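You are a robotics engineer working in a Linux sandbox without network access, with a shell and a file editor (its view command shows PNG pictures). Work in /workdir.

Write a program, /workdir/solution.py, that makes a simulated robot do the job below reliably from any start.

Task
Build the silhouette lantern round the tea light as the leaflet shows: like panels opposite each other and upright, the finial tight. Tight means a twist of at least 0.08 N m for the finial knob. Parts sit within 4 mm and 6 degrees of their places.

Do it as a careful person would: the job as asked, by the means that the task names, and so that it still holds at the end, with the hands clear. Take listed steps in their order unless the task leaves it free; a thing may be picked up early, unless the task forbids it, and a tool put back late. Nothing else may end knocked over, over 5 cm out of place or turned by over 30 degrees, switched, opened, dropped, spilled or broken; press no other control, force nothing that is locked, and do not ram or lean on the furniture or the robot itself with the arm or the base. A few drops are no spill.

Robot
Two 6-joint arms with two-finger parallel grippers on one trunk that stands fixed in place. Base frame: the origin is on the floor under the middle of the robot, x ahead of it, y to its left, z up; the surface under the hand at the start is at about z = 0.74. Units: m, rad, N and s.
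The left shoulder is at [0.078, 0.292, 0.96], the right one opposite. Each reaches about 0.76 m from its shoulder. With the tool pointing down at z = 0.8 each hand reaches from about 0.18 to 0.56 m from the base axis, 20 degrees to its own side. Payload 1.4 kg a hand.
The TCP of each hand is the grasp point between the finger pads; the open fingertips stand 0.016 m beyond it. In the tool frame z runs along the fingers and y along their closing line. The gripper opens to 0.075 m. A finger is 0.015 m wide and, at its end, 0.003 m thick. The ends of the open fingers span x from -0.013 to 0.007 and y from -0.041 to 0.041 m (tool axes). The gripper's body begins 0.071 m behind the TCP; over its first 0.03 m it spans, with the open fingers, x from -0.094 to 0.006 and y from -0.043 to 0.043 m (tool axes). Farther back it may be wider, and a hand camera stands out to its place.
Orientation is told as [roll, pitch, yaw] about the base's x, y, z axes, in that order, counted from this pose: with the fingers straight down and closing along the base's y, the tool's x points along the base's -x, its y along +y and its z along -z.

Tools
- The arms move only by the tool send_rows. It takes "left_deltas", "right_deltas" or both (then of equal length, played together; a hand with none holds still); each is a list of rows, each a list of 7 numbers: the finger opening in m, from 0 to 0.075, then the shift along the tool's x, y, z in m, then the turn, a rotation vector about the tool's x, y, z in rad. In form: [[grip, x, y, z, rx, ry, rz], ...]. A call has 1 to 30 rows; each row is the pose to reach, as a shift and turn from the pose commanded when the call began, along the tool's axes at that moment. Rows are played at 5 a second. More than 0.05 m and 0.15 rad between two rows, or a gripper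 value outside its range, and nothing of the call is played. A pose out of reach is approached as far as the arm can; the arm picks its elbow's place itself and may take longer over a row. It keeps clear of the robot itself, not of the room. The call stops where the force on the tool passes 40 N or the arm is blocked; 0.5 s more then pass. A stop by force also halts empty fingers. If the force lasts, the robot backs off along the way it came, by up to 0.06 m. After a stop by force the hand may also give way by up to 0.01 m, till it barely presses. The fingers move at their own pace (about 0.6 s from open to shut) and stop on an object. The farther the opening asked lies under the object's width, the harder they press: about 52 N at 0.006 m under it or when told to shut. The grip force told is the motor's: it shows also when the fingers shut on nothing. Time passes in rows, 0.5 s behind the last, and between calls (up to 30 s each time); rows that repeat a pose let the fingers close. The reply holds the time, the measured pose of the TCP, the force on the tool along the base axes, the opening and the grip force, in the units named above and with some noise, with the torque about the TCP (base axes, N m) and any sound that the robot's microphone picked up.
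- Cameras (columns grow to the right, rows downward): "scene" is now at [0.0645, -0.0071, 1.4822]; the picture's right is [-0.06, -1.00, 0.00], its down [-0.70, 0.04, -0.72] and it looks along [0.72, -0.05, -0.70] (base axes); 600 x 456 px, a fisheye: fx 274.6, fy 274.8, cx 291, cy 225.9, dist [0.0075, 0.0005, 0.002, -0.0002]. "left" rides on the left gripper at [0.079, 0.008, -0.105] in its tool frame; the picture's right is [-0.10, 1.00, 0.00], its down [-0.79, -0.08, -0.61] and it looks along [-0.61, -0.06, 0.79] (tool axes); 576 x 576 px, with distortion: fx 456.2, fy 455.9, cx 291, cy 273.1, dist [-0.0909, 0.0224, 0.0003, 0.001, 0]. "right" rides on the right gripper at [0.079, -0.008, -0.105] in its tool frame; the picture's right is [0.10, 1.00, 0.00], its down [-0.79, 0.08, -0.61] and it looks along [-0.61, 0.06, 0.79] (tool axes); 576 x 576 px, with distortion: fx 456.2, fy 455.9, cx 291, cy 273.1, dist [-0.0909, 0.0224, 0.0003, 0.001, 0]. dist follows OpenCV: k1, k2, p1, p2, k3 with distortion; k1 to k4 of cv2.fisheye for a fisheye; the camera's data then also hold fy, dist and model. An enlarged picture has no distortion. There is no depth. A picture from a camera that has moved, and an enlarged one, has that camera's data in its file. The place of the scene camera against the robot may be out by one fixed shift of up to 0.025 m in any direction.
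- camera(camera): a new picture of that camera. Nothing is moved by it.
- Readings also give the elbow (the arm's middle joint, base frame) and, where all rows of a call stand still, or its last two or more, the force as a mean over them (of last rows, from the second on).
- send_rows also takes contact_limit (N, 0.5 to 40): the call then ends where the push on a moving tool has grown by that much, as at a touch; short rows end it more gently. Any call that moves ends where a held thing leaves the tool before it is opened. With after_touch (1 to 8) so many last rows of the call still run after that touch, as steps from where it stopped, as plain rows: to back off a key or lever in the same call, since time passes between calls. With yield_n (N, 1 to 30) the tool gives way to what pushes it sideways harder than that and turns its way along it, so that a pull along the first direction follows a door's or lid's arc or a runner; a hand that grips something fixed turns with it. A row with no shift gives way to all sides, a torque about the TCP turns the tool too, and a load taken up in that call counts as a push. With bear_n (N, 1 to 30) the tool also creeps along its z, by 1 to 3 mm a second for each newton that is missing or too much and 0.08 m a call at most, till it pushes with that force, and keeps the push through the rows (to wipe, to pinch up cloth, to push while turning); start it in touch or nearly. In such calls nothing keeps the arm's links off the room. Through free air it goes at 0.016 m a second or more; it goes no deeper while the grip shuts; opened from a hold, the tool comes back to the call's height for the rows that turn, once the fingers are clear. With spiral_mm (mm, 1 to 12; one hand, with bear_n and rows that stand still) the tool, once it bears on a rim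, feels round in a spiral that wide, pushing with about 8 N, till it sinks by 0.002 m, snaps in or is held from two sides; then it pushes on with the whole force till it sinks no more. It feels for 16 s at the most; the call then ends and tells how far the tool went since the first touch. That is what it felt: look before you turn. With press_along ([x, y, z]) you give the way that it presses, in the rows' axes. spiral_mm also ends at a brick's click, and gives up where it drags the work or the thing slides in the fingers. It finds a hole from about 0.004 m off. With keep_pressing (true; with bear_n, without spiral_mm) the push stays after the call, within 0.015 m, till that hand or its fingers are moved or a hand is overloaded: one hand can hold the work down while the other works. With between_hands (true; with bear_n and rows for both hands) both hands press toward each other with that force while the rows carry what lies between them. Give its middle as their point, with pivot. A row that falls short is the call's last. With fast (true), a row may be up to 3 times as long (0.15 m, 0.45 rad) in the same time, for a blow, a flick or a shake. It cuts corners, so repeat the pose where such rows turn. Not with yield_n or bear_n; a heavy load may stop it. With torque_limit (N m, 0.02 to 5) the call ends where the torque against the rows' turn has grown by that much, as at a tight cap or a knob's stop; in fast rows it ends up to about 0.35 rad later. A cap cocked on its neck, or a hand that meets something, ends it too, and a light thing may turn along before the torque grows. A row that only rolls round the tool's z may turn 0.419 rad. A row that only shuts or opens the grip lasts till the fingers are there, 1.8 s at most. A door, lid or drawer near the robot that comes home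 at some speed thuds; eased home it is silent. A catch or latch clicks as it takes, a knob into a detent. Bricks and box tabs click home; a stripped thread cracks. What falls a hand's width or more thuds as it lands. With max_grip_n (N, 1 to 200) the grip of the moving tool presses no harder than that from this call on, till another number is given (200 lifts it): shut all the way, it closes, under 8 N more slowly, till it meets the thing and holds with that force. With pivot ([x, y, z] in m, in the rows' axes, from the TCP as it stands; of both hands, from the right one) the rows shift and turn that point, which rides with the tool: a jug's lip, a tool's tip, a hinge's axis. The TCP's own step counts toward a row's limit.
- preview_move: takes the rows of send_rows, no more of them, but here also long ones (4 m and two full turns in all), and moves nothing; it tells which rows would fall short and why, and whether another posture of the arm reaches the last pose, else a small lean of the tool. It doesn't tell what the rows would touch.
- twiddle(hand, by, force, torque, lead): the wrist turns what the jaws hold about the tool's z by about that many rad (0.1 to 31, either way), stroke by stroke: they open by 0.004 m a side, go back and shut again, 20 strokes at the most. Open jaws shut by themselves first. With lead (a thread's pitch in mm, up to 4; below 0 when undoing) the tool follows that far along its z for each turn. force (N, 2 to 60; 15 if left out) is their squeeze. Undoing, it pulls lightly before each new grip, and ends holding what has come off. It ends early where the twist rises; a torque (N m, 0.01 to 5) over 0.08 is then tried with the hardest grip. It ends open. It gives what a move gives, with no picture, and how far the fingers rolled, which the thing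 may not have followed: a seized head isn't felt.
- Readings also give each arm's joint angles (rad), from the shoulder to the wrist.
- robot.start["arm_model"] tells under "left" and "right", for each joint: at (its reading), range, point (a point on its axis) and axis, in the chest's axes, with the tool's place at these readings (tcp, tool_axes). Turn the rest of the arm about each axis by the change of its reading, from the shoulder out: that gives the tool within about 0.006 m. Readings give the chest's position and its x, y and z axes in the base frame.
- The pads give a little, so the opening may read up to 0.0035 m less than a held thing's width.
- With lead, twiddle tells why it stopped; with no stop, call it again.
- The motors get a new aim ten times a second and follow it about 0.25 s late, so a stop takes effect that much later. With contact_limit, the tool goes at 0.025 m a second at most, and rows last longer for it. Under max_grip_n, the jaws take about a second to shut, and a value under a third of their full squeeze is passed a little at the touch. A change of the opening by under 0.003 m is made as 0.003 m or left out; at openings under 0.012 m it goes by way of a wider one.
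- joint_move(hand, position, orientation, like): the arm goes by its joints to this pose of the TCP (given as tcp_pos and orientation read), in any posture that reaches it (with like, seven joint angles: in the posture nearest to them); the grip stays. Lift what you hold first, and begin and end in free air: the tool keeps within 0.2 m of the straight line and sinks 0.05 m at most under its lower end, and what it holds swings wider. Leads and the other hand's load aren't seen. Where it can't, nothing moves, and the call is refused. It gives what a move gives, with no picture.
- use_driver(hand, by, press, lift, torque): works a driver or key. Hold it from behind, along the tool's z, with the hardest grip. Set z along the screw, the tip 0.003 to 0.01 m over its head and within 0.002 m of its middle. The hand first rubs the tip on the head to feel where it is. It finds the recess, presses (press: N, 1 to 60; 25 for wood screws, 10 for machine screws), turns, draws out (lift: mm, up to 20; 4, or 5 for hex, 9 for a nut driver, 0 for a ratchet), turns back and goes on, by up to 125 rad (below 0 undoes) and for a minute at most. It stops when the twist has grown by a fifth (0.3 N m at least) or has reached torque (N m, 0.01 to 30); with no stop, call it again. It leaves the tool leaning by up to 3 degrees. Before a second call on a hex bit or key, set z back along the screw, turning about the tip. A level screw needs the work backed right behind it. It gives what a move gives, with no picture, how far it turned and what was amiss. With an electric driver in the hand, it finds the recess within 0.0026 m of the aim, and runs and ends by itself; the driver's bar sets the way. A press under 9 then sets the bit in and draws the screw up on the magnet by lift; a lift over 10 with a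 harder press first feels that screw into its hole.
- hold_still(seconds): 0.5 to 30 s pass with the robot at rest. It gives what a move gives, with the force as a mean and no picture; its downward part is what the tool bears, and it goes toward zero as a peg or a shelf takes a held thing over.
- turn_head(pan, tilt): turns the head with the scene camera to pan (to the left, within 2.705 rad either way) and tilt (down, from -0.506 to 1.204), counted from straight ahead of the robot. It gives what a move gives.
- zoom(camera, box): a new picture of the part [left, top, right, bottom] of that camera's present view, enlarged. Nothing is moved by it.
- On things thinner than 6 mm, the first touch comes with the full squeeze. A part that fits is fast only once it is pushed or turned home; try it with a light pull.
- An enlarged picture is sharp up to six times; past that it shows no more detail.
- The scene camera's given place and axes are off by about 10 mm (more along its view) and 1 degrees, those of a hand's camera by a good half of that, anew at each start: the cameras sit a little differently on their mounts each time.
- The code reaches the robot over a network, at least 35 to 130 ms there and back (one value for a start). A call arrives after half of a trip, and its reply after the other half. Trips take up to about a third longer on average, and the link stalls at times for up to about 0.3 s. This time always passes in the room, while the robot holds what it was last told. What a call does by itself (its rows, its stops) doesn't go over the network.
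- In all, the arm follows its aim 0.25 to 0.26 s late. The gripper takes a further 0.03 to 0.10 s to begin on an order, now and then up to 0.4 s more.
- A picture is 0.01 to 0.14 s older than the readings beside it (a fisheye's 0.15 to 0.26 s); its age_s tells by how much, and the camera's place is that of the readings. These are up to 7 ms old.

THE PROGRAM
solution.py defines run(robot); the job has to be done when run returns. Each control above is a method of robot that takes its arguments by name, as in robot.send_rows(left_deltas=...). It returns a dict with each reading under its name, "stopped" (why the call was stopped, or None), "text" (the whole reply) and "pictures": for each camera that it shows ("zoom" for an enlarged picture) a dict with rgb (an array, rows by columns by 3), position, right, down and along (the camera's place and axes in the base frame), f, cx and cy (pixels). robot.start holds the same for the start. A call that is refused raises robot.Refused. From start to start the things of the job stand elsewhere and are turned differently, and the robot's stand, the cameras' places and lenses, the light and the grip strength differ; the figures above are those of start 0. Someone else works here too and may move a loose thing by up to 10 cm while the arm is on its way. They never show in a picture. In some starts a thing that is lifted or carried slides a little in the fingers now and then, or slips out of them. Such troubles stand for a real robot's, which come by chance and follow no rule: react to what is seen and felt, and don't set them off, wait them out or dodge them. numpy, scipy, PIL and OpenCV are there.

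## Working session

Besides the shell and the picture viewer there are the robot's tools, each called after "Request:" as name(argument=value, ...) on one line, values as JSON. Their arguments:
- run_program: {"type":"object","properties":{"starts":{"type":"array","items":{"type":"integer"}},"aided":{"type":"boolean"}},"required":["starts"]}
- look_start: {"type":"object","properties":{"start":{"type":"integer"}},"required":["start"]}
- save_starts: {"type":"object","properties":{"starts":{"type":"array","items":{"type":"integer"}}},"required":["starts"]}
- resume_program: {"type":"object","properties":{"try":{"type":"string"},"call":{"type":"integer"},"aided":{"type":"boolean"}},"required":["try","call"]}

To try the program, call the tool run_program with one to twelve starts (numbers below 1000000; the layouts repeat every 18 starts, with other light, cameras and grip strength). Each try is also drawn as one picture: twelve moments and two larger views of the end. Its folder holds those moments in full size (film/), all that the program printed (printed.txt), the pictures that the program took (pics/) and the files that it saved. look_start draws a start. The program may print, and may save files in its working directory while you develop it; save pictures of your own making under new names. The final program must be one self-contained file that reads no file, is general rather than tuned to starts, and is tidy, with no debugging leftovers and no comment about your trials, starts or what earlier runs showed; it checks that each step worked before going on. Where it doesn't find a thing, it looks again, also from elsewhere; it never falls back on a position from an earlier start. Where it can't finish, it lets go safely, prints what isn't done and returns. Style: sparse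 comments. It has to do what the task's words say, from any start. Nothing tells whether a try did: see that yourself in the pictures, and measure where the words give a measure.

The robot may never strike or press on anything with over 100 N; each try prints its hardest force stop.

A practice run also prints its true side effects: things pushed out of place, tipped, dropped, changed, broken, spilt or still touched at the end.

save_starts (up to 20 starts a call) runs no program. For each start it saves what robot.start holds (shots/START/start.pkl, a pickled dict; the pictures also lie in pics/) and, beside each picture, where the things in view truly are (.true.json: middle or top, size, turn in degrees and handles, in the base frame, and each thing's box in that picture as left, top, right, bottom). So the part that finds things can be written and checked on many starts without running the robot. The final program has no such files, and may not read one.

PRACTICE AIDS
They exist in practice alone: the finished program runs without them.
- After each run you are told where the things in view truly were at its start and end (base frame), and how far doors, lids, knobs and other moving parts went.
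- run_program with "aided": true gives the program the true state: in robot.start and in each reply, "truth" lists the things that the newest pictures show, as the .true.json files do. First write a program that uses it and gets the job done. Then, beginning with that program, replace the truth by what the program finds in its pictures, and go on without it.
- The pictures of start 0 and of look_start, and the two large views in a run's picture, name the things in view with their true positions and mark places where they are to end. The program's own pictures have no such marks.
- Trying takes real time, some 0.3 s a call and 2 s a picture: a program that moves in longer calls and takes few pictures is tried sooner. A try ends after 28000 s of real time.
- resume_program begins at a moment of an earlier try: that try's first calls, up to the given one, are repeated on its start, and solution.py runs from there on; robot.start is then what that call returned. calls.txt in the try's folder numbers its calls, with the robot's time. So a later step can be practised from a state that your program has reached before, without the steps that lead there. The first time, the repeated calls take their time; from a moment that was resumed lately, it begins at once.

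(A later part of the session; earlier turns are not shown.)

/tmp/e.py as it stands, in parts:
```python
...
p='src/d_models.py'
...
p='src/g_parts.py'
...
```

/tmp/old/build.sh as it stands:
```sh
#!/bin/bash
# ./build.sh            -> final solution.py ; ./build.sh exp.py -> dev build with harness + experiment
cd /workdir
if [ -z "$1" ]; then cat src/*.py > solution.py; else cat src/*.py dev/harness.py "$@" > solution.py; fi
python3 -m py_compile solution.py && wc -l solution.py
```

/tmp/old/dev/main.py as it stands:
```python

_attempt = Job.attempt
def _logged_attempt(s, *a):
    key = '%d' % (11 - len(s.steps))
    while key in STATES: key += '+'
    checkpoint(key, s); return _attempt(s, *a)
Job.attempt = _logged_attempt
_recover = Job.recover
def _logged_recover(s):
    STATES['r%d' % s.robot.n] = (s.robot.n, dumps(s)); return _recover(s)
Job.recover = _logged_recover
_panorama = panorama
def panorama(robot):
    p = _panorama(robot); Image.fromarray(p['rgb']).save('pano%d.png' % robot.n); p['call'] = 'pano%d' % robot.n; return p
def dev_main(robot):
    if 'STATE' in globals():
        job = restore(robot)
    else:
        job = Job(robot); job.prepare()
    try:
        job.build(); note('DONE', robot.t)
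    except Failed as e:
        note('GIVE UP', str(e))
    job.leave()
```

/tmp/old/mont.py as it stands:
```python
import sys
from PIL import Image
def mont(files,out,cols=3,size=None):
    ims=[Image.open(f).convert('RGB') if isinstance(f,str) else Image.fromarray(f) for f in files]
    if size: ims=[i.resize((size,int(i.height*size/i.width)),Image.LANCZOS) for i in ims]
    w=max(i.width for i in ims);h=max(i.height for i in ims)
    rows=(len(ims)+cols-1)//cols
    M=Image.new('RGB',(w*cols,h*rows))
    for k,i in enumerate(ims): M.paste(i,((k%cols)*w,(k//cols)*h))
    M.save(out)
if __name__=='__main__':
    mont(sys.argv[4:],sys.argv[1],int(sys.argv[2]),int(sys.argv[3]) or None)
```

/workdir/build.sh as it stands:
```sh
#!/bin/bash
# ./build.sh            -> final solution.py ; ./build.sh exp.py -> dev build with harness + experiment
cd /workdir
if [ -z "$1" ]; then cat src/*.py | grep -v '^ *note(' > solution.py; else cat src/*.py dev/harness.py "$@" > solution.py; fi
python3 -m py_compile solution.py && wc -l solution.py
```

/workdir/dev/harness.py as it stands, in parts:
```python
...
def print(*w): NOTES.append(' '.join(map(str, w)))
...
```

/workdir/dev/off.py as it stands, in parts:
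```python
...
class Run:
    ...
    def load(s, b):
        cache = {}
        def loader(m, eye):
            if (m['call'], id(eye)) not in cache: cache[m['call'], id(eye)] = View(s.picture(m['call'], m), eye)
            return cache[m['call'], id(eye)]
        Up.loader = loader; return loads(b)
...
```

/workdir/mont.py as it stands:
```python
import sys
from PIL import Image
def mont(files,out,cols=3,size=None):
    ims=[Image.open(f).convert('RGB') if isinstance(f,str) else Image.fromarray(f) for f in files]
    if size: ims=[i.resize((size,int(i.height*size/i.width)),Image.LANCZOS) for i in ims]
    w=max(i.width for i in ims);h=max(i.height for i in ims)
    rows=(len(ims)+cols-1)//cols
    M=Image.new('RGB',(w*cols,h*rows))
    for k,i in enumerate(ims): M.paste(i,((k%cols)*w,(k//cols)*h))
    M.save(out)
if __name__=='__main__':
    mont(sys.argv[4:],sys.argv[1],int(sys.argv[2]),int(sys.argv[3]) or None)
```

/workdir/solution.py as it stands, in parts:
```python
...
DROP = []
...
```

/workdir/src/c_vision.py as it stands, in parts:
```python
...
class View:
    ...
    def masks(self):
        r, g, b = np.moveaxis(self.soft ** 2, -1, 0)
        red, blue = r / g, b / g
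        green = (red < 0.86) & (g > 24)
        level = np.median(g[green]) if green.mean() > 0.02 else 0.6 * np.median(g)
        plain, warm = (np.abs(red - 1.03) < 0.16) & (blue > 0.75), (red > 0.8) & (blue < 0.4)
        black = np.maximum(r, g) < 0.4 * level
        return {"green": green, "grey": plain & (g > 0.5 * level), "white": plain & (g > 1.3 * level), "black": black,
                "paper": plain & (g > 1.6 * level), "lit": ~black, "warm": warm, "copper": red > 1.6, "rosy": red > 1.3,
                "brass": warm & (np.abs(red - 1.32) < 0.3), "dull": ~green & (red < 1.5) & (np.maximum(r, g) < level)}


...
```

```bash
cd /workdir && grep -n "LOOKS\|FALLEN" -A8 src/d_models.py src/g_parts.py | head -70; sed -n 1,30p src/h_tumble.py; cat dev/t22.py | head -40; cat dev/t14.py
```

```text
src/d_models.py:109:LOOKS = {
src/d_models.py-110-    BASE: [("grey", box((-50, -25, 25, 50), (-50, -25, 25, 50), (0,)), 1)],
src/d_models.py-111-    POST: [("black", box((-2.5, 2.5), (-2.5, 2.5), range(45, 108, 10)), 1),
src/d_models.py-112-           ("lit", box((0,), (-16, 16), (50, 70, 90)), 0.7), ("lit", box((-3, 3), (-3, 3), (122, 128)), 0.7)],
src/d_models.py-113-    PANEL: [("warm", np.r_[box((-29.5, 29.5), (0,), range(23, 84, 12)), box(range(-20, 21, 10), (0,), (83,))], 1),
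src/d_models.py-114-            ("white", box(range(-22, 23, 11), (0,), range(28, 78, 12)), 0.3)],
src/d_models.py-115-    ROOF: [("copper", box((-44, -22, 22, 44), (-44, -22, 22, 44), (9,)), 1)],
src/d_models.py-116-    LIGHT: [("white", lathe([(15, 4), (15, 16)], 10), 1)],
src/d_models.py-117-    FINIAL: [("brass", lathe([(8, 4), (10, 12), (10, 20)], 8), 0.85)],
--
src/d_models.py:119:FALLEN = {
src/d_models.py-120-    POST: ("dull", box((-3.5, 3.5), (-3.5, 3.5), np.linspace(2, 106, 13)), 1),
src/d_models.py-121-    PANEL: ("paper", box((-23, -12, 12, 23), (0,), np.linspace(10, 76, 8)), 0.5),
src/d_models.py-122-    ROOF: ("rosy", np.r_[box((-44, 0, 44), (-44, 0, 44), (3,)), box((-25, 25), (-25, 25), (18,)),
src/d_models.py-123-                         lathe([(11, 34), (11, 46)], 6)], 1),
src/d_models.py:124:    LIGHT: LOOKS[LIGHT][0],
src/d_models.py-125-    FINIAL: ("brass", lathe([(9, 2), (11, 12), (11, 21), (4, 28)], 8), 0.9),
src/d_models.py-126-}
src/d_models.py-127-# The right half of each panel's figure.
src/d_models.py-128-FIGURES = {"fir": [(0, 72), (13, 50), (7, 50), (18, 31), (11, 31), (23, 12), (0, 12)],
src/d_models.py-129-           "butterfly": [(0, 48), (11, 62), (26, 65), (26, 56), (17, 46), (8, 41), (17, 34), (22, 26), (18, 18),
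src/d_models.py-130-                         (9, 17), (0, 34)]}


# ---------------------------------------------------------------- finding parts that have fallen

def colour_odds(view, shape, known):
    """Where a shape's colour shows; in doubt where a known body may hide it. The base is as dull as a lit post."""
    tall, shown = [b for b in known if b.shape not in (BASE, RACK, HOLDER)], view.masks[FALLEN[shape][0]]
    if shape is POST:
        plinth = covered(view, [Frame(b.T, shape=PLINTH) for b in known if b.shape is BASE])
        shown = shown & (view.masks["black"] | ~plinth)
    shown = np.maximum(shown, 0.3 * covered(view, known))
    return np.where(ndi.binary_dilation(covered(view, tall), iterations=3), 0.2, shown)


def tumble(views, shape, known, spots, guess=None):
    """The pose, of any tilt, at which a shape shows best near these spots of the first view, and its merit.
    Many poses, the guess among them, improve at random, and the worst give way to the best. Each is a turn,
    a centre, and by how much the first and the last view disagree."""
    corners, rng = np.vstack(shape.pieces), np.random.default_rng()
    middle, size = (corners.min(0) + corners.max(0)) / 2, np.ptp(corners, axis=0)
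    slim, look = shape in (POST, PANEL), FALLEN[shape]
    ways = [view.eye.world()[:3, 3] - spots.mean(0) for view in views]
    masks, apart = [colour_odds(view, shape, known) for view in views], np.cross(unit(ways[0]), unit(ways[-1])) / 2
    E = outline(corners, GREENER * shape.black, step=5 * MM) if shape in (FINIAL, POST) else shape.edges[::2]

    def rated(R, x, soft):
        poses = np.tile(np.eye(4), (len(x), 1, 1))
        poses[:, :3, :3], poses[:, :3, 3] = R, x[:, :3] - R @ middle
        height = (corners @ R[:, 2].T).min(0) + poses[:, 2, 3] - TABLE_TOP
        odds = np.minimum(height, 0) / 0.01 - (x[:, 2] - BOARD_TOP) / 0.25 - (x[:, 3] / 0.025) ** 2
from dev.off import *
import dev.off as o, time
from dev.t21 import pano, CASES
np.set_printoptions(precision=0,suppress=True)
ims=[]; N=int(sys.argv[1])
for pat,n in CASES:
    r=Run(pat); job=r.load(r.states['9+'][1]); view=pano(r,n,job)
    if len(sys.argv)>2: exec(sys.argv[2])
    for k in range(N):
        out=[]; o.note=lambda *w: out.append(w); part=Part('roof',np.eye(4),False,True); t=time.time()
        ok=search_fallen(view,part,job.area,job.known())
        print(pat[-3:],ok,'%.2f'%out[0][2],(corners_of(part).mean(0)-job.base.T[:3,3])*1000,part.T[:3,2]*100,'low %.0f'%((corners_of(part)[:,2].min()-BOARD_TOP)*1000),'%.0fs'%(time.time()-t))
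        E=visible_edges(view,part,[]); uv=view.pixels(apply(part.T,E[:,:3])); x=view.rgb.copy()
        for u,v in uv.astype(int): x[v-1:v+1,u-1:u+1]=(0,255,255)
        c=view.pixels(corners_of(part).mean(0)).astype(int); ims.append(x[max(c[1]-150,0):c[1]+150,c[0]-150:c[0]+150])
mont(ims,'/tmp/a.png',N,None)
from dev.off import *
import re, multiprocessing as mp
np.set_printoptions(precision=1,suppress=True,linewidth=200)
def cases(pat):
    r=Run(pat)
    return [(pat,int(m[1])-2,m[2]) for l in open(r.dir+'/notes.txt') for m in [re.search(r" f(\d+) examined (%s.*)"%os.environ.get("KIND",""),l)] if m]
RUNS={}
def one(c):
    pat,i,old=c; r=RUNS.setdefault(pat,None) or Run(pat); RUNS[pat]=r
    views,bodies,reach,k=r.load(r.fits[i]); part=k['pairs'][0][1]
    job=Finder.__new__(Finder); job.things=[b for b in bodies if b.shape is not TRUNK and not getattr(b.shape,'made',None)]
    job.base=next(b for b in bodies if b.shape is BASE); job.bodies=lambda: bodies
    job.board=next(b for b in r.load(r.states['0'][1]).things if b.shape is BOARD)
    for v in views: v.eye.spread=None
    part.spread=None
    job.two_views=lambda p: views
    out=[]; globals()['note']=lambda *w: out.append(w)
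    import dev.off as o; o.note=lambda *w: out.append(w)
    ok=job.examine(part,[b for b in job.things if b in job.known() and b is not part])
    w=[x for x in out if x[0]=='examined'][0]
    return '%s f%d %s %s mid %s axis %s | old %s'%(pat[-2:],i,ok,w[2],(corners_of(part).mean(0)-job.base.T[:3,3])*1000,part.T[:3,2]*10,re.sub(r'np.float64| +',' ',old)[:34])
if __name__=='__main__':
    C=[c for p in sys.argv[2:] for c in cases(p)]; C=C[eval('np.s_[%s]'%sys.argv[1])]
    with mp.Pool(2) as P:
        for s in P.imap(one,C): print(s,flush=True)
```

```bash
cd /workdir && cat dev/off.py | head -80; ls dev; python3 - <<'E'
import pickle,numpy as np
np.set_printoptions(precision=2,suppress=True,linewidth=200)
R=pickle.load(open('/tmp/cols.pkl','rb')); A=np.array([[r[0],*r[1],*r[2],*r[4]] for r in R])
for k in (0,1):
    x=np.log(A[:,1+k]); 
    for name,c in (('base',4),('table',7)):
        y=np.log(A[:,c+k]); p=np.polyfit(x-np.median(x),y,1); print(k,name,'exp',p[0].round(2),'mid',np.exp(p[1]).round(3),'resid',np.percentile(np.exp(y-p[0]*(x-np.median(x))),[0,5,50,95,100]))
E
```

```text
import glob, sys, json, os
sys.path.insert(0, '/workdir')
for _f in sorted(glob.glob('/workdir/src/*.py')) + ['/workdir/dev/harness.py']: exec(compile(open(_f).read(), _f, 'exec'))
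from mont import mont
from builtins import print
class Run:
    def __init__(s, pat):
        s.dir = sorted(glob.glob('/workdir/runs/' + pat + '*'))[-1]
        s.__dict__.update(pickle.load(open(s.dir + '/log.pkl', 'rb')))
        s.pics = [(json.load(open(f)), f[:-5] + '.png') for f in sorted(glob.glob(s.dir + '/pics/*zoom.json'), key=lambda f: int(os.path.basename(f).split('_')[0]))]
        metas = [e[2]['pictures']['zoom'] for e in s.log if e[0] == 'zoom']
        s.file = {m['call']: p[1] for m, p in zip(metas[::-1], s.pics[::-1])}; s.meta = {m['call']: m for m in metas}
    def picture(s, call, m=None): return dict(m or s.meta[call], rgb=np.array(Image.open(s.file.get(call) or '%s/%s.png' % (s.dir, call)).convert('RGB')))
    def load(s, b):
        cache = {}
        def loader(m, eye):
            if (m['call'], id(eye)) not in cache: cache[m['call'], id(eye)] = View(s.picture(m['call'], m), eye)
            return cache[m['call'], id(eye)]
        Up.loader = loader; return loads(b)
    def refit(s, i, **o):
        views, bodies, reach, k = s.load(s.fits[i]); m = _fit(views, bodies, reach, **k)
        return views, bodies, m
    def show(s, idx, out='/tmp/a.png', cols=3, size=None, **o):
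        ims = []
        for i in idx:
            views, bodies, m = s.refit(i); ims += [overlay(v, m, **o) for v in views]
            print(i, [v.meta['call'] for v in views], [(sname(b), round(b.support, 2)) for b in bodies if b.shares])
        mont(ims, out, cols, size)
def job_at(r, call):
    k = max((v[0], n) for n, v in r.states.items() if v[0] <= call)[1]; job = r.load(r.states[k][1]); n0 = r.states[k][0]
    off = len(r.log) - 1 - int([l for l in open(r.dir + '/notes.txt') if l.startswith('calls')][0].split()[1])
    for e in r.log[n0 + off:call + off + 1]:
        if 'left_tcp_pos' in e[2]:
            for a in job.arms: a.note(e[2])
    return job
rawfit = _fit
def note(*w): pass
ba.py
ba2.py
basefit.py
common.py
drop.py
ed.py
exp1.py
exp10.py
exp11.py
exp12.py
exp2.py
exp3.py
exp4.py
exp5.py
exp6.py
exp7.py
exp8.py
exp9.py
fake.py
fall_proto.py
fing.py
fresh.py
fric.py
grip.py
harness.py
kfit.py
kin.py
lash.py
main.py
n.sh
off.py
pan.py
plans.py
plot.py
resume.py
slide.py
sum.py
t11.py
t12.py
t13.py
t14.py
t15.py
t16.py
t20.py
t21.py
t22.py
t23.py
t24.py
t25.py
t26.py
t6.py
t7.py
t8.py
tr.py
trk.py
0 base exp 0.61 mid 0.948 resid [0.9  0.92 0.95 0.98 1.  ]
0 table exp 0.5 mid 1.191 resid [1.15 1.16 1.19 1.24 1.25]
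1 base exp 0.55 mid 1.02 resid [0.99 0.99 1.02 1.04 1.07]
1 table exp 0.66 mid 0.636 resid [0.61 0.62 0.64 0.65 0.67]
```

```bash
cd /workdir && python3 - <<'E'
from dev.ed import *
sub('src/c_vision.py','''        red, blue = r / g, b / g
        green = (red < 0.86) & (g > 24)
        level = np.median(g[green]) if green.mean() > 0.02 else 0.6 * np.median(g)
        plain, warm = (np.abs(red - 1.03) < 0.16) & (blue > 0.75), (red > 0.8) & (blue < 0.4)
''','''        red, blue, level = r / g, b / g, 0.6 * np.median(g)
        board = (red < 0.8) & (g > 24)
        if board.mean() > 0.02:  # the board's green shows the camera's colour cast and brightness
            red, blue = (c * (usual / np.median(c[board])) ** 0.6 for c, usual in ((red, 0.6), (blue, 0.71)))
            level = np.median(g[board])
        green = (red < 0.86) & (g > 24)
        plain, warm = (np.abs(red - 1.01) < 0.17) & (blue > 0.75), (red > 0.8) & (blue < 0.4)
''')
E
sed -n 125,200p src/h_tumble.py >/dev/null; cat dev/t12.py | head -50; ls dev/t1[0-9].py dev/t2*.py | xargs -n1 sh -c 'echo $0: $(grep -l first_survey $0)'; cat dev/fake.py | head -40
```

```text
from dev.off import *
import dev.off as O
O.note=lambda *w:None
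def one(a):
    pat,name,seed=a
    r=Run(pat); cp={'post':'2','panel':'6','finial':'10','tea light':'0'}[name]; job=r.load(r.states[cp][1]); rng=np.random.default_rng(seed)
    for arm in job.arms: arm.q=arm.home; arm.hand.T=arm.tool(arm.q); arm.girth=0
    part=([p for p in job.parts(name) if not p.fitted]+[Part(name,np.eye(4))])[0]
    B=job.base.T
    for _ in range(100):
        part.T=pose(B[:3,3]*[1,1,0]+[rng.uniform(-.12,.08),rng.uniform(-.25,.25),0],turn(rng.uniform(-3.14,3.14)*EZ)@turn(90*DEG*EX))
        part.T[2,3]+=BOARD_TOP-corners_of(part)[:,2].min()
        if job.open_room(job.arms[0],part).distance(placed(part.shape,part.T))>.004: break
    part.lying=True; t=time.time()
    uses={'post':lambda:post_uses(B,CORNERS[1]),'panel':lambda:panel_uses(B,-EX)}.get(name,lambda:None)()
    holds={arm:job.holds_for(arm,part,uses) if uses else [] for arm in job.arms}; t1=time.time()
    s='%s %-7s at %s holds %s'%(pat[-2:],name,(gap(B,part.T)[:2]*1000).round(),[len(h) for h in holds.values()])
    try: giver,R,grip,_=job.plan(part,[([],None)],[arm for arm in job.arms if holds[job.other(arm)]] or job.arms)
    except Failed as e: return s+' NO PICK'
    t2=time.time(); s+=' %s z%.0f lean %.0f'%(giver.name,grip[2,3]*1000,np.degrees(np.arccos(-(part.T@grip)[2,2])))
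    giver.load=part; part.parent=giver.hand; part.T=inv(grip); giver.width=part.kind.width; giver.hand.shape=gripper_shape(round(giver.width/MM))
    rec=[]; O.note=lambda *w:rec.append(w)
    m=job.meeting(giver,holds[job.other(giver)]); t3=time.time()
    s+=' meet %.1f'%rec[0][1]
    if m: s+=' up %s'%(giver.tool(m[0])@part.T)[:3,2].round(1)
    else:
        job.go=lambda *a:(_ for _ in ()).throw(Failed('ok'))
        try: job.set_down(giver)
        except Failed as e: s+=' setdown %s %s'%(e,[np.round(x,2) for x in rec[-1][1:]] if len(rec)>1 else '')
    return s+' times %.0f %.0f %.0f %.0f'%(t1-t,t2-t1,t3-t2,time.time()-t3)
if __name__=='__main__':
    import multiprocessing as mp
    C=[('029_start%d'%k,n,k) for n in sys.argv[1].split(',') for k in (76,83,84,85,86,87,88,89)]
    with mp.Pool(2) as Q:
        for o in Q.imap(one,C,1): print(o,flush=True)
dev/t11.py:
dev/t12.py:
dev/t13.py:
dev/t14.py:
dev/t15.py:
dev/t16.py:
dev/t20.py:
dev/t21.py:
dev/t22.py:
dev/t23.py:
dev/t24.py:
dev/t25.py:
dev/t26.py:
"""Dry run of the planning code with an ideal robot and no pictures."""
exec(open('/workdir/dev/off.py').read())
class Fake:
    Refused = RuntimeError
    def __init__(s, n):
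        s.start = pickle.load(open('/workdir/shots/%d/start.pkl' % n, 'rb')); s.n = 0; s.t = 0
        s.truth = []
        for f in glob.glob('/workdir/shots/%d/pics/*.true.json' % n):
            for t in json.load(open(f))['things']:
                if not any(u['name'] == t['name'] and u['centre'] == t['centre'] for u in s.truth): s.truth.append(t)
def ideal(n):
    rb = Fake(n); REC[0] = rb; job = Fitter(rb); from_truth(job)
    for a in job.arms: put(a, a.joints(pose([.24, a.side * .42, 1.0], upright(0, 0))))
    return job
def put(a, q): a.q = q; a.hand.T = a.tool(q)
if __name__ == '__main__':
  for n in map(int, sys.argv[1:]):
    try: job = ideal(n)
    except KeyError as e: print(n, 'missing', e); continue
    B = job.base.T; t = time.time(); out = []
    for a in job.arms: out.append(len(job.lookouts(a, B[:3, 3], (.22, .42), .049)))
    todo = [(job.light, light_uses(B))] + [(p, post_uses(B, c)) for p, c in zip(job.posts[::-1], CORNERS)] + [(p, panel_uses(B, s)) for p, s in zip(job.panels, (EX, -EX, EY, -EY))] + [(job.roof, roof_uses(B)), (job.finial, finial_uses(B @ pose(.136 * EZ)))]
    for p, uses in todo:
        try:
            a, R, G, use = job.plan(p, uses); out.append('%s%d' % (a.name[0], round(np.arctan2(np.hypot(G[0, 2], G[1, 2]), -G[2, 2]) / DEG)))
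        except Failed: out.append('FAIL'); use = uses[0][1]
        p.T = nudged(use[0], -.02 * EZ) if p.name == 'post' else use
    print(n, B[:2, 3], *out, '%.0fs' % (time.time() - t))
```

```bash
cd /workdir && sed -n 1,22p src/h_bench.py && sed -i 's/job.things=\[\]; t=time.time()/job.things=[]; job.trunk=Frame(np.eye(4),shape=TRUNK); t=time.time()/' dev/t27.py && OMP_NUM_THREADS=1 PYTHONPATH=/workdir timeout 560 python3 dev/t27.py -16:
```

```text
# ---------------------------------------------------------------- looking and moving

class Bench:
    def __init__(self, robot):
        self.robot = robot
        self.arms = left, right = Arm(robot, "left"), Arm(robot, "right")
        left.twin, right.twin = right, left
        self.things, self.trunk = [], Frame(np.eye(4), shape=TRUNK)
        self.base = self.head = self.board = self.leaflet = None
        self.picks, self.watches = [], []

    def bodies(self):
        return self.things + [arm.hand for arm in self.arms] + [self.trunk]

    def known(self):
        """The bodies that may hide a part."""
        return [b for b in self.bodies() if b.shape not in (BOARD, LEAFLET)]

    def room(self, arm):
        return Room(arm, self.bodies(), arm.twin)
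204 ok [ 0.88  0.72  0.71  0.79  0.7   0.62  3.08 33.82]
213 ok [  0.88   0.7    0.71   0.76   0.7    0.58 999.    33.21]
16 base roof post panel light finial dev time
[[  0.82   0.66   0.65   0.73   0.59   0.56   0.1   32.43]
 [  0.83   0.67   0.66   0.74   0.66   0.57   0.66  32.47]
 [  0.88   0.72   0.7    0.76   0.7    0.67   1.23  33.59]
 [  0.88   0.75   0.74   0.79   0.76   0.73 999.    34.43]]
```

```bash
cd /workdir && (CAST=0.09 OMP_NUM_THREADS=1 PYTHONPATH=/workdir nohup python3 dev/t27.py ::2 > /tmp/t27.txt 2>&1 &) ; sleep 570; cat /tmp/t27.txt
```

```text
(no output)
```

```bash
cd /workdir && cat src/j_run.py src/i_fit.py
```

```text
# ---------------------------------------------------------------- the job

class Step:
    def __init__(self, name, fit, *place, figure=None):
        self.name, self.fit, self.place, self.figure = name, fit, place, figure
        self.part, self.failures = None, 0

    def __str__(self):
        return "%s %s" % (self.figure, self.name) if self.figure else self.name


class Job(Fitter):
    def __init__(self, robot):
        super().__init__(robot)
        self.steps = [Step("tea light", self.fit_light),
                      *(Step("post", self.fit_post, corner) for corner in CORNERS),
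                      *(Step("panel", self.fit_panel, side, figure="fir") for side in (EX, -EX)),
                      *(Step("panel", self.fit_panel, side, figure="butterfly") for side in (EY, -EY)),
                      Step("roof", self.fit_roof), Step("finial", self.fit_finial)]

    def pending(self):
        return [step for step in self.steps if step.part is None or not step.part.fitted]

    def prepare(self):
        self.first_survey()
        for arm in self.arms:
            self.park(arm)
            if not arm.calibrate():
                self.travel(arm, arm.wide)
                if not arm.calibrate():
                    raise Failed("the %s hand's camera doesn't show its fingers" % arm.name)
        for arm in self.arms:
            self.tune(arm)
            note("tuned", len(arm.sightings), arm.lash, arm.errors * 1000)
        self.trunk.T = pose(np.mean([arm.errors[6:9] for arm in self.arms], 0))

    def attempt(self, step):
        """Fits the part in the hand, else one that has fallen, while there is hope for that, else the next in line."""
        def order(part):
            x, y, _ = part.world()[:3, 3] - self.base.T[:3, 3]
            return part.parent is None, part.stands == (step.failures < 6), -y if step.name == "post" else -x

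        for arm in self.arms:
            if arm.load and (arm.load.name != step.name or step.failures in (4, 8)):
                self.set_down(arm)
        part = min(self.loose(step.name, step.figure), key=order)
        step.fit(part, *step.place)
        step.part, self.picks, self.watches = part, [], []

    def recover(self):
        for arm in self.arms:
            self.get_clear(arm)
        self.survey()

    def build(self):
        troubled = False
        while self.pending():
            step = self.pending()[0]
            try:
                if troubled:
                    self.recover()
                self.attempt(step)
                troubled = False
            except (Failed, self.robot.Refused) as trouble:
                note("TROUBLE", str(trouble))
                troubled, step.failures = True, step.failures + 1
                if step.failures == 12:
                    raise

    def leave(self):
        """Sets down what the hands hold and takes them away from the work."""
        for arm in self.arms:
            for action in (self.get_clear, self.set_down) * bool(arm.load) + (self.get_clear, self.park):
                try:
                    action(arm)
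                except (Failed, self.robot.Refused) as trouble:
                    print("The %s arm: %s." % (arm.name, trouble))


def run(robot):
    job = Job(robot)
    try:
        job.prepare()
        job.build()
    except Exception as trouble:
        print("Stopped: %s. Not fitted: %s." % (trouble, ", ".join(map(str, job.pending()))))
    job.leave()


# ---------------------------------------------------------------- fitting the parts

class Fitter(Handler):
    def bring(self, arm, place, points):
        """Carries the load to a pose over its place and measures it there; after vain tries, from another side."""
        part = arm.load
        self.go(arm, place @ inv(part.T))
        self.watch(arm, apply(place, points), self.watches)
        self.watches.append(arm.twin.q)
        self.see(arm)

    def see(self, arm, free=None):
        self.look(corners_of(arm.load), free, arm.load)
        if arm.load.support < 0.4:
            raise Failed("the %s isn't seen in the hand" % arm.load.name)

    def line_up(self, arm, place, point, tolerance, tries=3):
        """Holds the load at a pose, till a point of it is seen within tolerance of where it belongs."""
        for _ in range(tries):
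            arm.reach(place @ inv(arm.load.T), tolerance, apply(arm.load.T, point), 5)
            self.see(arm)
            miss = apply(arm.load.world(), point) - apply(place, point)
            note("line up", miss * 1000, gap(place, arm.load.world())[3:] * 1000, arm.load.support)
            if np.abs(miss * [1, 1, 0.5]).max() < tolerance:
                return
        if np.linalg.norm(miss) > 0.01:
            arm.rise(0.03)
            raise Failed("the %s doesn't get over its place" % arm.load.name)

    def lift(self, arm, place, height):
        arm.rise(height - gap(place, arm.load.world())[2])

    def inspect(self, arm, points, free, good, held=None):
        """Looks, if need be from several sides, till what is seen passes a test."""
        tried, expected = [], {body: body.T for body in free}
        for _ in range(3):
            for body in free:
                body.T = expected[body]
            if tried:
                self.watch(arm, points, 5 * tried)
            tried.append(arm.twin.q)
            self.look(points, free, held)
            if good():
                return True
        return False

    def confirm(self, arm, part, place, spread):
        def sits():
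            miss = gap(place, part.T)
            note("confirm", part.name, part.support, miss * 1000)
            return part.support > 0.4 and np.linalg.norm(miss[:3]) < 3.5 * MM and np.linalg.norm(miss[3:]) < 5 * DEG

        part.T = place
        part.fitted = self.inspect(arm, corners_of(part), {part: spread}, sits)
        if part.fitted or part.support > 0.6:
            part.T, part.seat = inv(self.base.T) @ part.T, inv(self.base.T) @ place
            part.parent, part.doubtful = self.base, False
        if not part.fitted:
            raise Failed("the %s doesn't sit in its place" % part.name)

    def verify(self, arm, free):
        """Makes sure that these parts are still in the lantern; one that isn't has to be found and fitted anew."""
        points = np.vstack([corners_of(part) for part in free])
        if not self.inspect(arm, points, free, lambda: min(part.support for part in free) > 0.42):
            lost = min(free, key=lambda part: part.support)
            lost.fitted, self.things = False, [b for b in self.things if lost not in b.chain()]
            raise Failed("the %s isn't seen in its place" % lost.name)

    def stir(self, arm, place, radius, force):
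        """Feels round with the load while it bears down, so that it can drop into a place that is just beside it."""
        ring = [nudged(place, [radius * np.cos(a), radius * np.sin(a), 0]) for a in np.arange(13) * np.pi / 6]
        arm.press([P @ inv(arm.load.T) for P in ring + [place]], arm.load.T[:3, 3], -force * EZ)

    def fit_light(self, light):
        arm, seat = self.take(light, light_uses(self.base.T))
        self.bring(arm, nudged(seat, 0.03 * EZ), lathe([(19, 0), (19, 18)], 6))

        def seated():
            self.see(arm)
            miss = gap(seat, light.world())
            note("light down", miss * 1000)
            return miss[2] < 4.2 * MM and np.linalg.norm(miss[:2]) < 2.5 * MM

        for radius in (2, 3, 4, 3):
            self.line_up(arm, nudged(seat, 0.011 * EZ), ANY, 1.2 * MM)
            arm.push(nudged(seat, -MM * EZ), 5, ANY, -EZ, ANY)
            if not seated():
                self.stir(arm, nudged(seat, 2 * MM * EZ), radius * MM, 0.5)
                if not seated():
                    self.lift(arm, seat, 0.012)
                    continue
            self.release(arm)
            return self.confirm(arm, light, seat, [2, 2, 2, 40, 40, 0.1])
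        raise Failed("the tea light doesn't go into the ring")

    def fit_post(self, post, corner):
        """Sets a corner of the tilted post into the socket's corner, and rights it from there."""
        arm, (socket, way) = self.take(post, post_uses(self.base.T, corner))
        low, ahead = 5.7 * MM * way, socket[:3, :3] @ unit(way)

        def offset():
            """How far the low corner stands beyond its place, towards the two walls and up (mm)."""
            self.see(arm)
            P = inv(socket) @ post.world()
            note(caller(), (apply(P, low) - low) * (way + EZ) * 1000, turn_of(P) * 1000, post.support)
            return (apply(P, low) - low) * (way + EZ) / MM

        def push(aim, tilt, rows, force, start):
            shift = socket[:3, :3] @ (aim * (way + EZ)) * MM
            arm.push(nudged(post_pose(socket, way, 0, 0, tilt), shift), rows, low, force, start)

        sink, weight = 3, 2
        for _ in range(6):
            self.bring(arm, post_pose(socket, way, 3.5, 40), box((-6, 6), (-6, 6), (-40, -20, 0, 30)))
            self.line_up(arm, post_pose(socket, way, 3.5, 5), low, 2 * MM)
            aim, force = np.array([0.5, 0.5, -sink]), -1.2 * EZ
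            push(aim - [4, 4, 0], POST_TILT, 4, force, ANY)
            for last in (False, False, True):
                for side in (0.6, -0.6, 0):
                    force, start = 2 * unit(ahead + side * np.cross(EZ, ahead)) - 0.5 * EZ, force
                    push(aim, POST_TILT, 3, force, start)
                beyond = offset()
                inside = beyond[2] < -3.3
                short, aim[2] = (beyond[:2] < -0.95) & ~inside, min(aim[2], beyond[2])
                if last or beyond[:2].max() > 2.5 or not short.any() and beyond[2] < -1.5:
                    break
                aim += [*(2 * short), -1.5 * (not short.any())]
            if beyond[:2].max() < 2.5 and (inside or beyond[:2].min() > -2.5):
                force, start = 1.2 * ahead - weight * EZ, force
                push(aim - 2 * EZ, 0, 10, force, start)
                push(-21 * EZ, 0, 6, -2.5 * EZ, force)
                if offset()[2] < -16:
                    self.release(arm)
                    return self.confirm(arm, post, nudged(socket, -0.02 * EZ), [0.5, 0.5, 2, 30, 30, 0.2])
                weight = min(weight + 1.5, 5)
            else:
                sink = np.clip(sink + (1.5 if beyond[:2].max() > 2.5 else -1), 1, 7)
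            self.lift(arm, socket, 0.025)
        raise Failed("the post doesn't go into its socket")

    def fit_panel(self, panel, side):
        """Hooks the tilted panel's low corner into the first post's groove, levels it, swings its other edge
        into the second groove and lets it down."""
        arm, slot = self.take(panel, panel_uses(self.base.T, side))
        posts = [min(self.parts("post"), key=lambda post: np.linalg.norm(post.world()[:3, 3] - socket))
                 for socket in apply(slot, [-SOCKET * EX, SOCKET * EX])]
        first, back = -32.5 * MM * EX, -0.8 * slot[:3, 0]
        loose = {post: [0.3, 0.3, 0.1, 30, 30, 0.2] for post in posts}

        def offsets():
            """How far each edge stands from the middle of its post's top, along the panel and across it (mm),
            and whether that is in its groove."""
            self.see(arm, loose)
            tops = np.array([apply(inv(panel.world()) @ post.world(), 108 * MM * EZ) for post in posts]) / MM
            note(caller(), apply(inv(slot) @ panel.world(), first) * 1000, "tops", *tops[:, :2], np.array([b.support for b in [panel] + posts]))
            along, across = np.abs(tops[:, 0]) - 32.5, tops[:, 1]
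            return along, across, (along > 1) & (along < 5) & (np.abs(across) < np.where(along < 4.4, 3, 1.6))

        def hook():
            self.line_up(arm, panel_pose(slot, -26, 0, 93, 12), first, 1.5 * MM)
            arm.carry(panel_pose(slot, -26, 0, 81, 12))
            arm.push(panel_pose(slot, -33, 0, 81, 12), 4, first, back, ANY)
            for _ in range(4):
                along, across, inside = offsets()
                if inside[0] and along[0] < 4.5:
                    return True
                if along[0] < 4.5 or abs(across[0]) > 5:
                    return False
                arm.push(panel_pose(slot, -33.5, 6 * np.sign(across[0]), 81, 12), 7, first, back)
                arm.push(panel_pose(slot, -35, 0, 81, 12), 5, first, back)

        def centred(z):
            """With one edge in its groove, wipes the other over its post's face till the post drops onto it."""
            for _ in range(5):
                along, across, inside = offsets()
                if inside.all():
                    return True
                free = inside.argmin()
                if not inside.any() or along[free] < 4.5 or abs(across[free]) > 6:
                    return False
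                end, stray = 1 if free else -1, apply(inv(slot), panel.world()[:3, 3])[0] / MM
                level = panel_pose(slot, np.clip(-0.75 * end - 0.5 * stray, -1.5, 1.5) - 32.5, 0, z)
                for swing in (4.5 * DEG * end * np.sign(across[free]), 0):
                    arm.slide(swung(level, apply(level, end * first), swing * EZ) @ inv(panel.T), 1.5 * MM)

        def lower():
            arm.push(panel_pose(slot, -36, 0, 78), 10, first, back)
            for x, z in ((-33, 76), (-32.5, 45)):
                arm.carry(panel_pose(slot, x, 0, z))
                if not centred(z):
                    return False
            arm.carry(panel_pose(slot, -32.5, 0, 0))
            self.see(arm, loose)
            return gap(slot, panel.world())[2] < 6 * MM

        for _ in range(6):
            self.bring(arm, panel_pose(slot, -26.5, 0, 102, 12), box((-32, 0, 32), (0,), (-20, 0, 30)))
            if hook() and lower():
                self.release(arm)
                return self.confirm(arm, panel, slot, [0.03, 1, 2, 30, 10, 10])
            self.lift(arm, slot, 0.102)
            self.verify(arm, loose)
        raise Failed("the panel doesn't go into its grooves")

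    def fit_roof(self, roof):
        arm, seat = self.take(roof, roof_uses(self.base.T))
        self.bring(arm, nudged(seat, 0.025 * EZ), box((-46, 46), (-46, 46), (0, 8)))
        for radius in (2, 4, 5, 5):
            self.line_up(arm, nudged(seat, 0.012 * EZ), ANY, 1.2 * MM)
            arm.push(nudged(seat, -MM * EZ), 5, ANY, -1.5 * EZ, ANY)
            self.stir(arm, nudged(seat, -MM * EZ), radius * MM, 2)
            self.see(arm)
            miss = gap(seat, roof.world())
            note("roof round", miss * 1000)
            if miss[2] + 0.05 * np.abs(miss[3:5]).sum() < 3 * MM:
                self.release(arm)
                return self.confirm(arm, roof, seat, [2, 2, 2, 30, 30, 30])
        raise Failed("the roof doesn't go over the posts")

    def start_finial(self, finial, roof):
        """Sets the finial on the stud and gives it a first turn."""
        arm, top = self.take(finial, finial_uses(roof.world() @ pose(STUD_TOP * EZ)))
        loose = {roof: [2, 2, 0.5, 5, 5, 30]}

        def at(height, angle):
            return pose(apply(roof.world(), (STUD_TOP + height * MM) * EZ), top[:3, :3] @ turn(angle * EZ))

        def clear():
            return min(finial.support, roof.support) > 0.55

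        def seated():
            miss = apply(inv(roof.world()), finial.world()[:3, 3]) - STUD_TOP * EZ
            note(caller(), miss * 1000, twist_of(roof.T) * 1000, finial.support, roof.support)
            return np.linalg.norm(miss[:2]) < 1.1 * MM and miss[2] < -0.4 * MM

        def stroke(start, end, force):
            poses = [at(-1.5, a) @ inv(finial.T) for a in np.linspace(start, end, 13)[1:]]
            arm.press(poses, finial.T[:3, 3], -force * EZ)

        def caught():
            """Once turned, the finial may hold the roof: it is only lifted again where it is plainly off the stud."""
            with suppress(Failed):
                stroke(0.7, -0.7, 2)
                if self.inspect(arm, corners_of(finial), loose, clear, finial) and not seated():
                    stroke(-0.7, 0.9, 0)
                    return False
            return True

        for _ in range(8):
            self.bring(arm, at(15, 0.7), lathe([(11, -20), (11, 0), (13, 15)], 6))
            if not self.inspect(arm, corners_of(finial), loose, clear, finial):
                self.verify(arm, loose)
                raise Failed("the finial isn't seen over the roof")
            self.line_up(arm, at(3.5, 0.7), ANY, 0.7 * MM)
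            arm.push(at(-3, 0.7), 4, ANY, -EZ, ANY)
            if self.inspect(arm, corners_of(finial), loose, clear, finial) and seated() and caught():
                if arm.load:
                    self.release(arm)
                finial.seat, finial.parent, finial.doubtful = pose(STUD_TOP * EZ), roof, False
                finial.T = nudged(finial.seat, -1.2 * MM * EZ)
                return
            self.lift(arm, at(0, 0), 0.015)
        raise Failed("the finial doesn't go on the stud")

    def stroke_range(self, room, hold, middle):
        """The angles between which the hand can turn round the finial with ease."""
        def easy(angle):
            q = room.arm.joints(hold(angle), margin=0.1)
            return q is not None and q[2] > 0.65 and room.clearance(q, KINDS["finial"].wide) > 0.02

        ends = [middle, middle]
        for k, step in enumerate((0.1, -0.1)):
            while abs(ends[k] - middle) < 1.45 and easy(middle) and easy(ends[k] + step):
                ends[k] += step
        return ends

    def plan_strokes(self, finial, roof):
        """The arm, the grip and the middle angle that allow long strokes with little lean."""
        options = []
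        for arm in self.arms:
            room = Room(arm, [b for b in self.things if b not in (finial, roof)])
            bearing = np.arctan2(*(finial.world()[:3, 3] - arm.points[0])[1::-1])
            for cost, grip in finial.kind.holds:
                def hold(angle, height=0):
                    return pose(finial.world()[:3, 3] + height * EZ, turn(angle * EZ)) @ grip

                for middle in bearing + np.array([0, -0.4, 0.4]):
                    ends = self.stroke_range(room, hold, middle)
                    trouble = room.trouble(hold(middle, 0.04), finial.kind.wide) + 0.1 * abs(middle - bearing)
                    options.append((cost + trouble + 2 * (ends[1] - ends[0]), arm, grip, middle, ends))
        return min(options, key=lambda option: option[0])[1:]

    def fit_finial(self, finial):
        """Screws the finial down in strokes, till the fingers slip on it at a twist well above the one asked."""
        roof, = self.parts("roof")
        if finial.parent is not roof:
            self.start_finial(finial, roof)
        arm, grip, angle, ends = self.plan_strokes(finial, roof)
        free = {roof: [2, 2, 0.5, 5, 5, 30], finial: [0.3, 0.3, 0.6, 1, 1, 0.1]}

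        def axis(a, centre=None):
            x, y, z = finial.world()[:3, 3]
            return pose([x, y, z] if centre is None else [*centre[:2, 3], z], turn(a * EZ))

        self.set_errand(arm, [axis(a) @ grip for a in np.linspace(*ends, 5)])
        arm.set_grip(finial.kind.wide)
        self.go(arm, nudged(axis(angle) @ grip, 0.035 * EZ))
        self.watch(arm, np.r_[corners_of(finial), corners_of(roof)])
        self.verify(arm, free)
        arm.reach(nudged(axis(angle) @ grip, 0.035 * EZ), 2.5 * MM)
        arm.slide(axis(angle) @ grip)
        room = Room(arm, [b for b in self.things if b not in (finial, roof)], arm.twin)
        ends = self.stroke_range(room, lambda a: axis(a) @ grip, angle)
        note("ends", arm.name, np.round(np.arcsin(grip[0, 2]) / DEG), angle, *ends)
        force = 26
        for _ in range(int(60 / max(ends[0] - ends[1], 0.8))):
            arm.follow(arm.path([axis(a) @ grip for a in np.linspace(angle, ends[0], 18)[1:]]))
            self.verify(arm, free)
            note("regrip", gap(arm.hand.T, axis(ends[0]) @ grip)[:3] * 1000, (finial.T[:3, 3] - STUD_TOP * EZ) * 1000, twist_of(roof.T) * 1000, finial.support, roof.support)
            arm.reach(axis(ends[0]) @ grip, 1.8 * MM)
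            arm.set_grip(0, max_grip_n=force)
            held, depth, twists = inv(arm.hand.T) @ axis(ends[0]), (STUD_TOP - finial.T[2, 3]) / MM, [0, 0]
            for piece in np.array_split(np.linspace(*ends, 25)[1:], 6 if depth > 5.5 else 1):
                arm.press([axis(a, self.base.T) @ inv(held) for a in piece], held[:3, 3], -EZ)
                angle = piece[-1]
                twists.append(arm.reply[arm.name + "_moment"][2])
                if depth > 5.5 and min(twists[-2:]) > np.median(arm.idle_twists or 0.12) + 0.11:
                    note("tight", np.array(twists), np.median(arm.idle_twists or 0.12))
                    return self.leave_finial(arm, finial, roof, free)
            note("stroke", arm.width, np.array(twists))
            if depth < 5.5:
                arm.idle_twists.append(twists[-1])
            force = min(force + 5 * (depth > 6.8), 40)
            arm.relax()
            arm.set_grip(finial.kind.wide)
        raise Failed("the finial doesn't get tight")

    def leave_finial(self, arm, finial, roof, free):
        """The posts have play in their sockets: stands the lantern straight before letting go."""
        def askew(shift, angle):
            miss = gap(roof.world(), self.base.T @ roof.seat) * [1, 1, 0, 0, 0, 1]
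            note("straighten", miss * 1000)
            return miss * (np.linalg.norm(miss[:2]) > shift * MM or abs(miss[5]) > angle * DEG)

        arm.relax()
        for _ in range(3):
            self.look(corners_of(roof), free)
            miss = askew(1.5, 1.5)
            if not miss.any():
                break
            arm.slide(nudged(swung(arm.hand.T, roof.world()[:3, 3], miss[3:]), miss[:3]))
        arm.relax()
        arm.set_grip(finial.kind.wide)
        arm.rise(0.035)
        self.verify(arm, free)
        if askew(3.3, 5).any():
            raise Failed("the lantern doesn't stand straight")
        finial.fitted = True
```

```bash
sleep 300; cat /tmp/t27.txt; pgrep -f t27 | wc -l
```

```text
38 ok [  0.87   0.66   0.68   0.74   0.72   0.58 999.    31.66]
40 ok [  0.89   0.74   0.7    0.76   0.69   0.7  999.    31.2 ]
42 ok [  0.85   0.67   0.68   0.79   0.72   0.62 999.    32.79]
44 ok [  0.84   0.74   0.69   0.74   0.66   0.73 999.    32.91]
46 ok [  0.85   0.66   0.71   0.75   0.72   0.63 999.    30.72]
48 ok [  0.87   0.73   0.73   0.72   0.7    0.68 999.    29.67]
50 ok [  0.86   0.69   0.67   0.74   0.7    0.59 999.    30.55]
52 ok [  0.89   0.74   0.68   0.71   0.7    0.63 999.    30.07]
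54 ok [  0.87   0.67   0.69   0.76   0.67   0.67 999.    30.97]
56 ok [  0.86   0.74   0.68   0.77   0.7    0.57 999.    30.35]
58 ok [  0.89   0.75   0.71   0.75   0.68   0.68 999.    30.93]
60 ok [  0.85   0.7    0.68   0.78   0.71   0.63 999.    29.44]
62 ok [  0.88   0.72   0.68   0.75   0.67   0.72 999.    28.84]
64 ok [  0.88   0.65   0.73   0.77   0.71   0.64 999.    29.79]
66 ok [  0.88   0.7    0.7    0.73   0.71   0.72 999.    30.2 ]
78 ok [  0.84   0.68   0.7    0.78   0.69   0.63 999.    30.57]
67 ok [  0.88   0.69   0.68   0.75   0.74   0.63 999.    28.2 ]
69 ok [  0.89   0.7    0.71   0.75   0.7    0.63 999.    28.08]
72 ok [  0.84   0.66   0.68   0.77   0.68   0.71 999.    28.41]
74 ok [  0.82   0.7    0.67   0.74   0.7    0.6  999.    27.98]
80 ok [  0.88   0.75   0.67   0.77   0.68   0.73 999.    29.89]
82 ok [  0.88   0.65   0.72   0.77   0.68   0.64 999.    31.88]
101 ok [  0.81   0.62   0.67   0.72   0.75   0.57 999.    33.08]
105 ok [  0.88   0.68   0.7    0.75   0.69   0.65 999.    32.33]
107 ok [  0.86   0.73   0.7    0.76   0.71   0.74 999.    32.83]
84 ok [  0.88   0.73   0.74   0.76   0.71   0.69 999.    31.44]
88 ok [  0.88   0.73   0.66   0.77   0.71   0.58 999.    29.2 ]
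90 ok [  0.88   0.7    0.68   0.76   0.69   0.71 999.    28.09]
92 ok [ 0.85  0.69  0.67  0.77  0.69  0.58  4.5  29.4 ]
94 ok [  0.89   0.72   0.7    0.76   0.71   0.69 999.    28.03]
96 ok [  0.88   0.64   0.72   0.79   0.71   0.59 999.    30.01]
98 ok [  0.88   0.74   0.69   0.77   0.68   0.73 999.    29.24]
118 ok [ 0.89  0.67  0.72  0.78  0.69  0.65  3.02 28.89]
124 ok [ 0.89  0.7   0.72  0.77  0.69  0.6   6.07 29.12]
128 ok [ 0.82  0.7   0.7   0.75  0.69  0.59  3.28 29.12]
200 ok [ 0.84  0.72  0.7   0.76  0.69  0.59  5.14 28.48]
204 ok [ 0.88  0.74  0.72  0.78  0.7   0.62  3.97 29.33]
50 base roof post panel light finial dev time
[[  0.81   0.62   0.66   0.71   0.66   0.56   0.92  23.58]
 [  0.83   0.64   0.67   0.72   0.67   0.57   1.14  25.37]
 [  0.88   0.7    0.7    0.76   0.7    0.65 999.    29.71]
 [  0.89   0.75   0.74   0.79   0.75   0.74 999.    33.23]]
0
```

```bash
cd /workdir && OMP_NUM_THREADS=1 PYTHONPATH=/workdir timeout 570 python3 dev/t14.py : 046_start212 046_start214 046_start215 046_start216 046_start217 039_start 2>&1 | cut -c1-150
```

```text
12 f235 True [np.float64(0.89), np.float64(0.83)] mid [ -68.8 -261.8    0.7] axis [ 0.1  0.1 10. ] | old roof [ (0.89),  (0.83)] [ -68.9 -2
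12 f242 True [np.float64(0.8), np.float64(0.8)] mid [ -38.1 -231.9    7.4] axis [-1.   1.2  9.9] | old roof [ (0.8),  (0.8)] [ -35.7 -235
12 f270 True [np.float64(0.92), np.float64(0.87)] mid [ 13.7 189.5 -10.8] axis [-0. -0. 10.] | old finial [ (0.92),  (0.86)] [ 13.8 1
14 f259 True [np.float64(0.46), np.float64(0.75)] mid [ -63.7 -124.8    7.3] axis [-1.5  0.   9.9] | old roof [ (0.46),  (0.75)] [ -60.5 -1
14 f279 True [np.float64(0.93), np.float64(0.87)] mid [  8.2  83.9 -10.5] axis [ 0.  0. 10.] | old finial [ (0.93),  (0.87)] [ 8.2 83
15 f216 True [np.float64(0.99), np.float64(0.93)] mid [  -2.4 -151.5   16.8] axis [1.3 0.  9.9] | old panel [ (0.99),  (0.93)] [ -7.9 -1
15 f255 True [np.float64(0.3), np.float64(0.8)] mid [-18.2 -92.1  22.4] axis [-0.1 -1.4  9.9] | old roof [ (0.3),  (0.8)] [-17.9 -88.5
15 f283 True [np.float64(0.89), np.float64(0.83)] mid [-143.5   -5.   -11.2] axis [ 0.  0. 10.] | old finial [ (0.89),  (0.85)] [-143.5 
16 f242 True [np.float64(0.85), np.float64(0.79)] mid [ -87.5 -203.5    1.7] axis [ 0.  0. 10.] | old roof [ (0.85),  (0.79)] [ -87.6 -2
16 f270 True [np.float64(0.9), np.float64(0.83)] mid [ -4.6 242.8 -10.9] axis [-0. -0. 10.] | old finial [ (0.9),  (0.83)] [ -4.6 24
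17 f245 True [np.float64(0.81), np.float64(0.75)] mid [ -66.6 -149.2    2.1] axis [ 0.  0. 10.] | old roof [ (0.81),  (0.75)] [ -66.7 -1
17 f251 True [np.float64(0.83), np.float64(0.77)] mid [ -67.3 -147.4    1.4] axis [-0.  0. 10.] | old roof [ (0.83),  (0.77)] [ -67.2 -1
17 f274 True [np.float64(0.95), np.float64(0.89)] mid [-135.   -20.4  -11.3] axis [ 0.  0. 10.] | old finial [ (0.95),  (0.89)] [-135.1 
rt f46 True [np.float64(0.98), np.float64(0.8)] mid [ 56.1 267.5  10.7] axis [ 0.  -0.1 10. ] | old post [ (0.98),  (0.67)] [ 56. 267.
rt f90 True [np.float64(0.96), np.float64(0.9)] mid [ 53.5 179.6  10.8] axis [ 0.  -0.1 10. ] | old post [ (0.96),  (0.9)] [ 53.4 179.
```

```bash
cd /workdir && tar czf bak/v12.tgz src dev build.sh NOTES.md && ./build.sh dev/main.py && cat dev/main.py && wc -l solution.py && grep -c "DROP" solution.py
```

```text
2703 solution.py

_attempt = Job.attempt
def _logged_attempt(s, *a):
    key = '%d' % (s.steps.index(a[0]))
    while key in STATES: key += '+'
    checkpoint(key, s); return _attempt(s, *a)
Job.attempt = _logged_attempt
_recover = Job.recover
def _logged_recover(s):
    STATES['r%d' % s.robot.n] = (s.robot.n, dumps(s)); return _recover(s)
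Job.recover = _logged_recover
_panorama = panorama
def panorama(robot):
    p = _panorama(robot); Image.fromarray(p['rgb']).save('pano%d.png' % robot.n); p['call'] = 'pano%d' % robot.n; return p
def dev_main(robot):
    if 'STATE' in globals():
        job = restore(robot)
    else:
        job = Job(robot); job.prepare()
    try:
        job.build(); note('DONE', robot.t)
    except Stop:
        note('STOP')
    except Failed as e:
        note('GIVE UP', str(e))
    job.leave()
class Stop(Exception): pass
_build_attempt = Job.attempt
def _stopping_attempt(s, *a):
    if s.steps.index(a[0]) >= globals().get('STOP', 99): raise Stop()
    return _build_attempt(s, *a)
Job.attempt = _stopping_attempt
2703 solution.py
0
```

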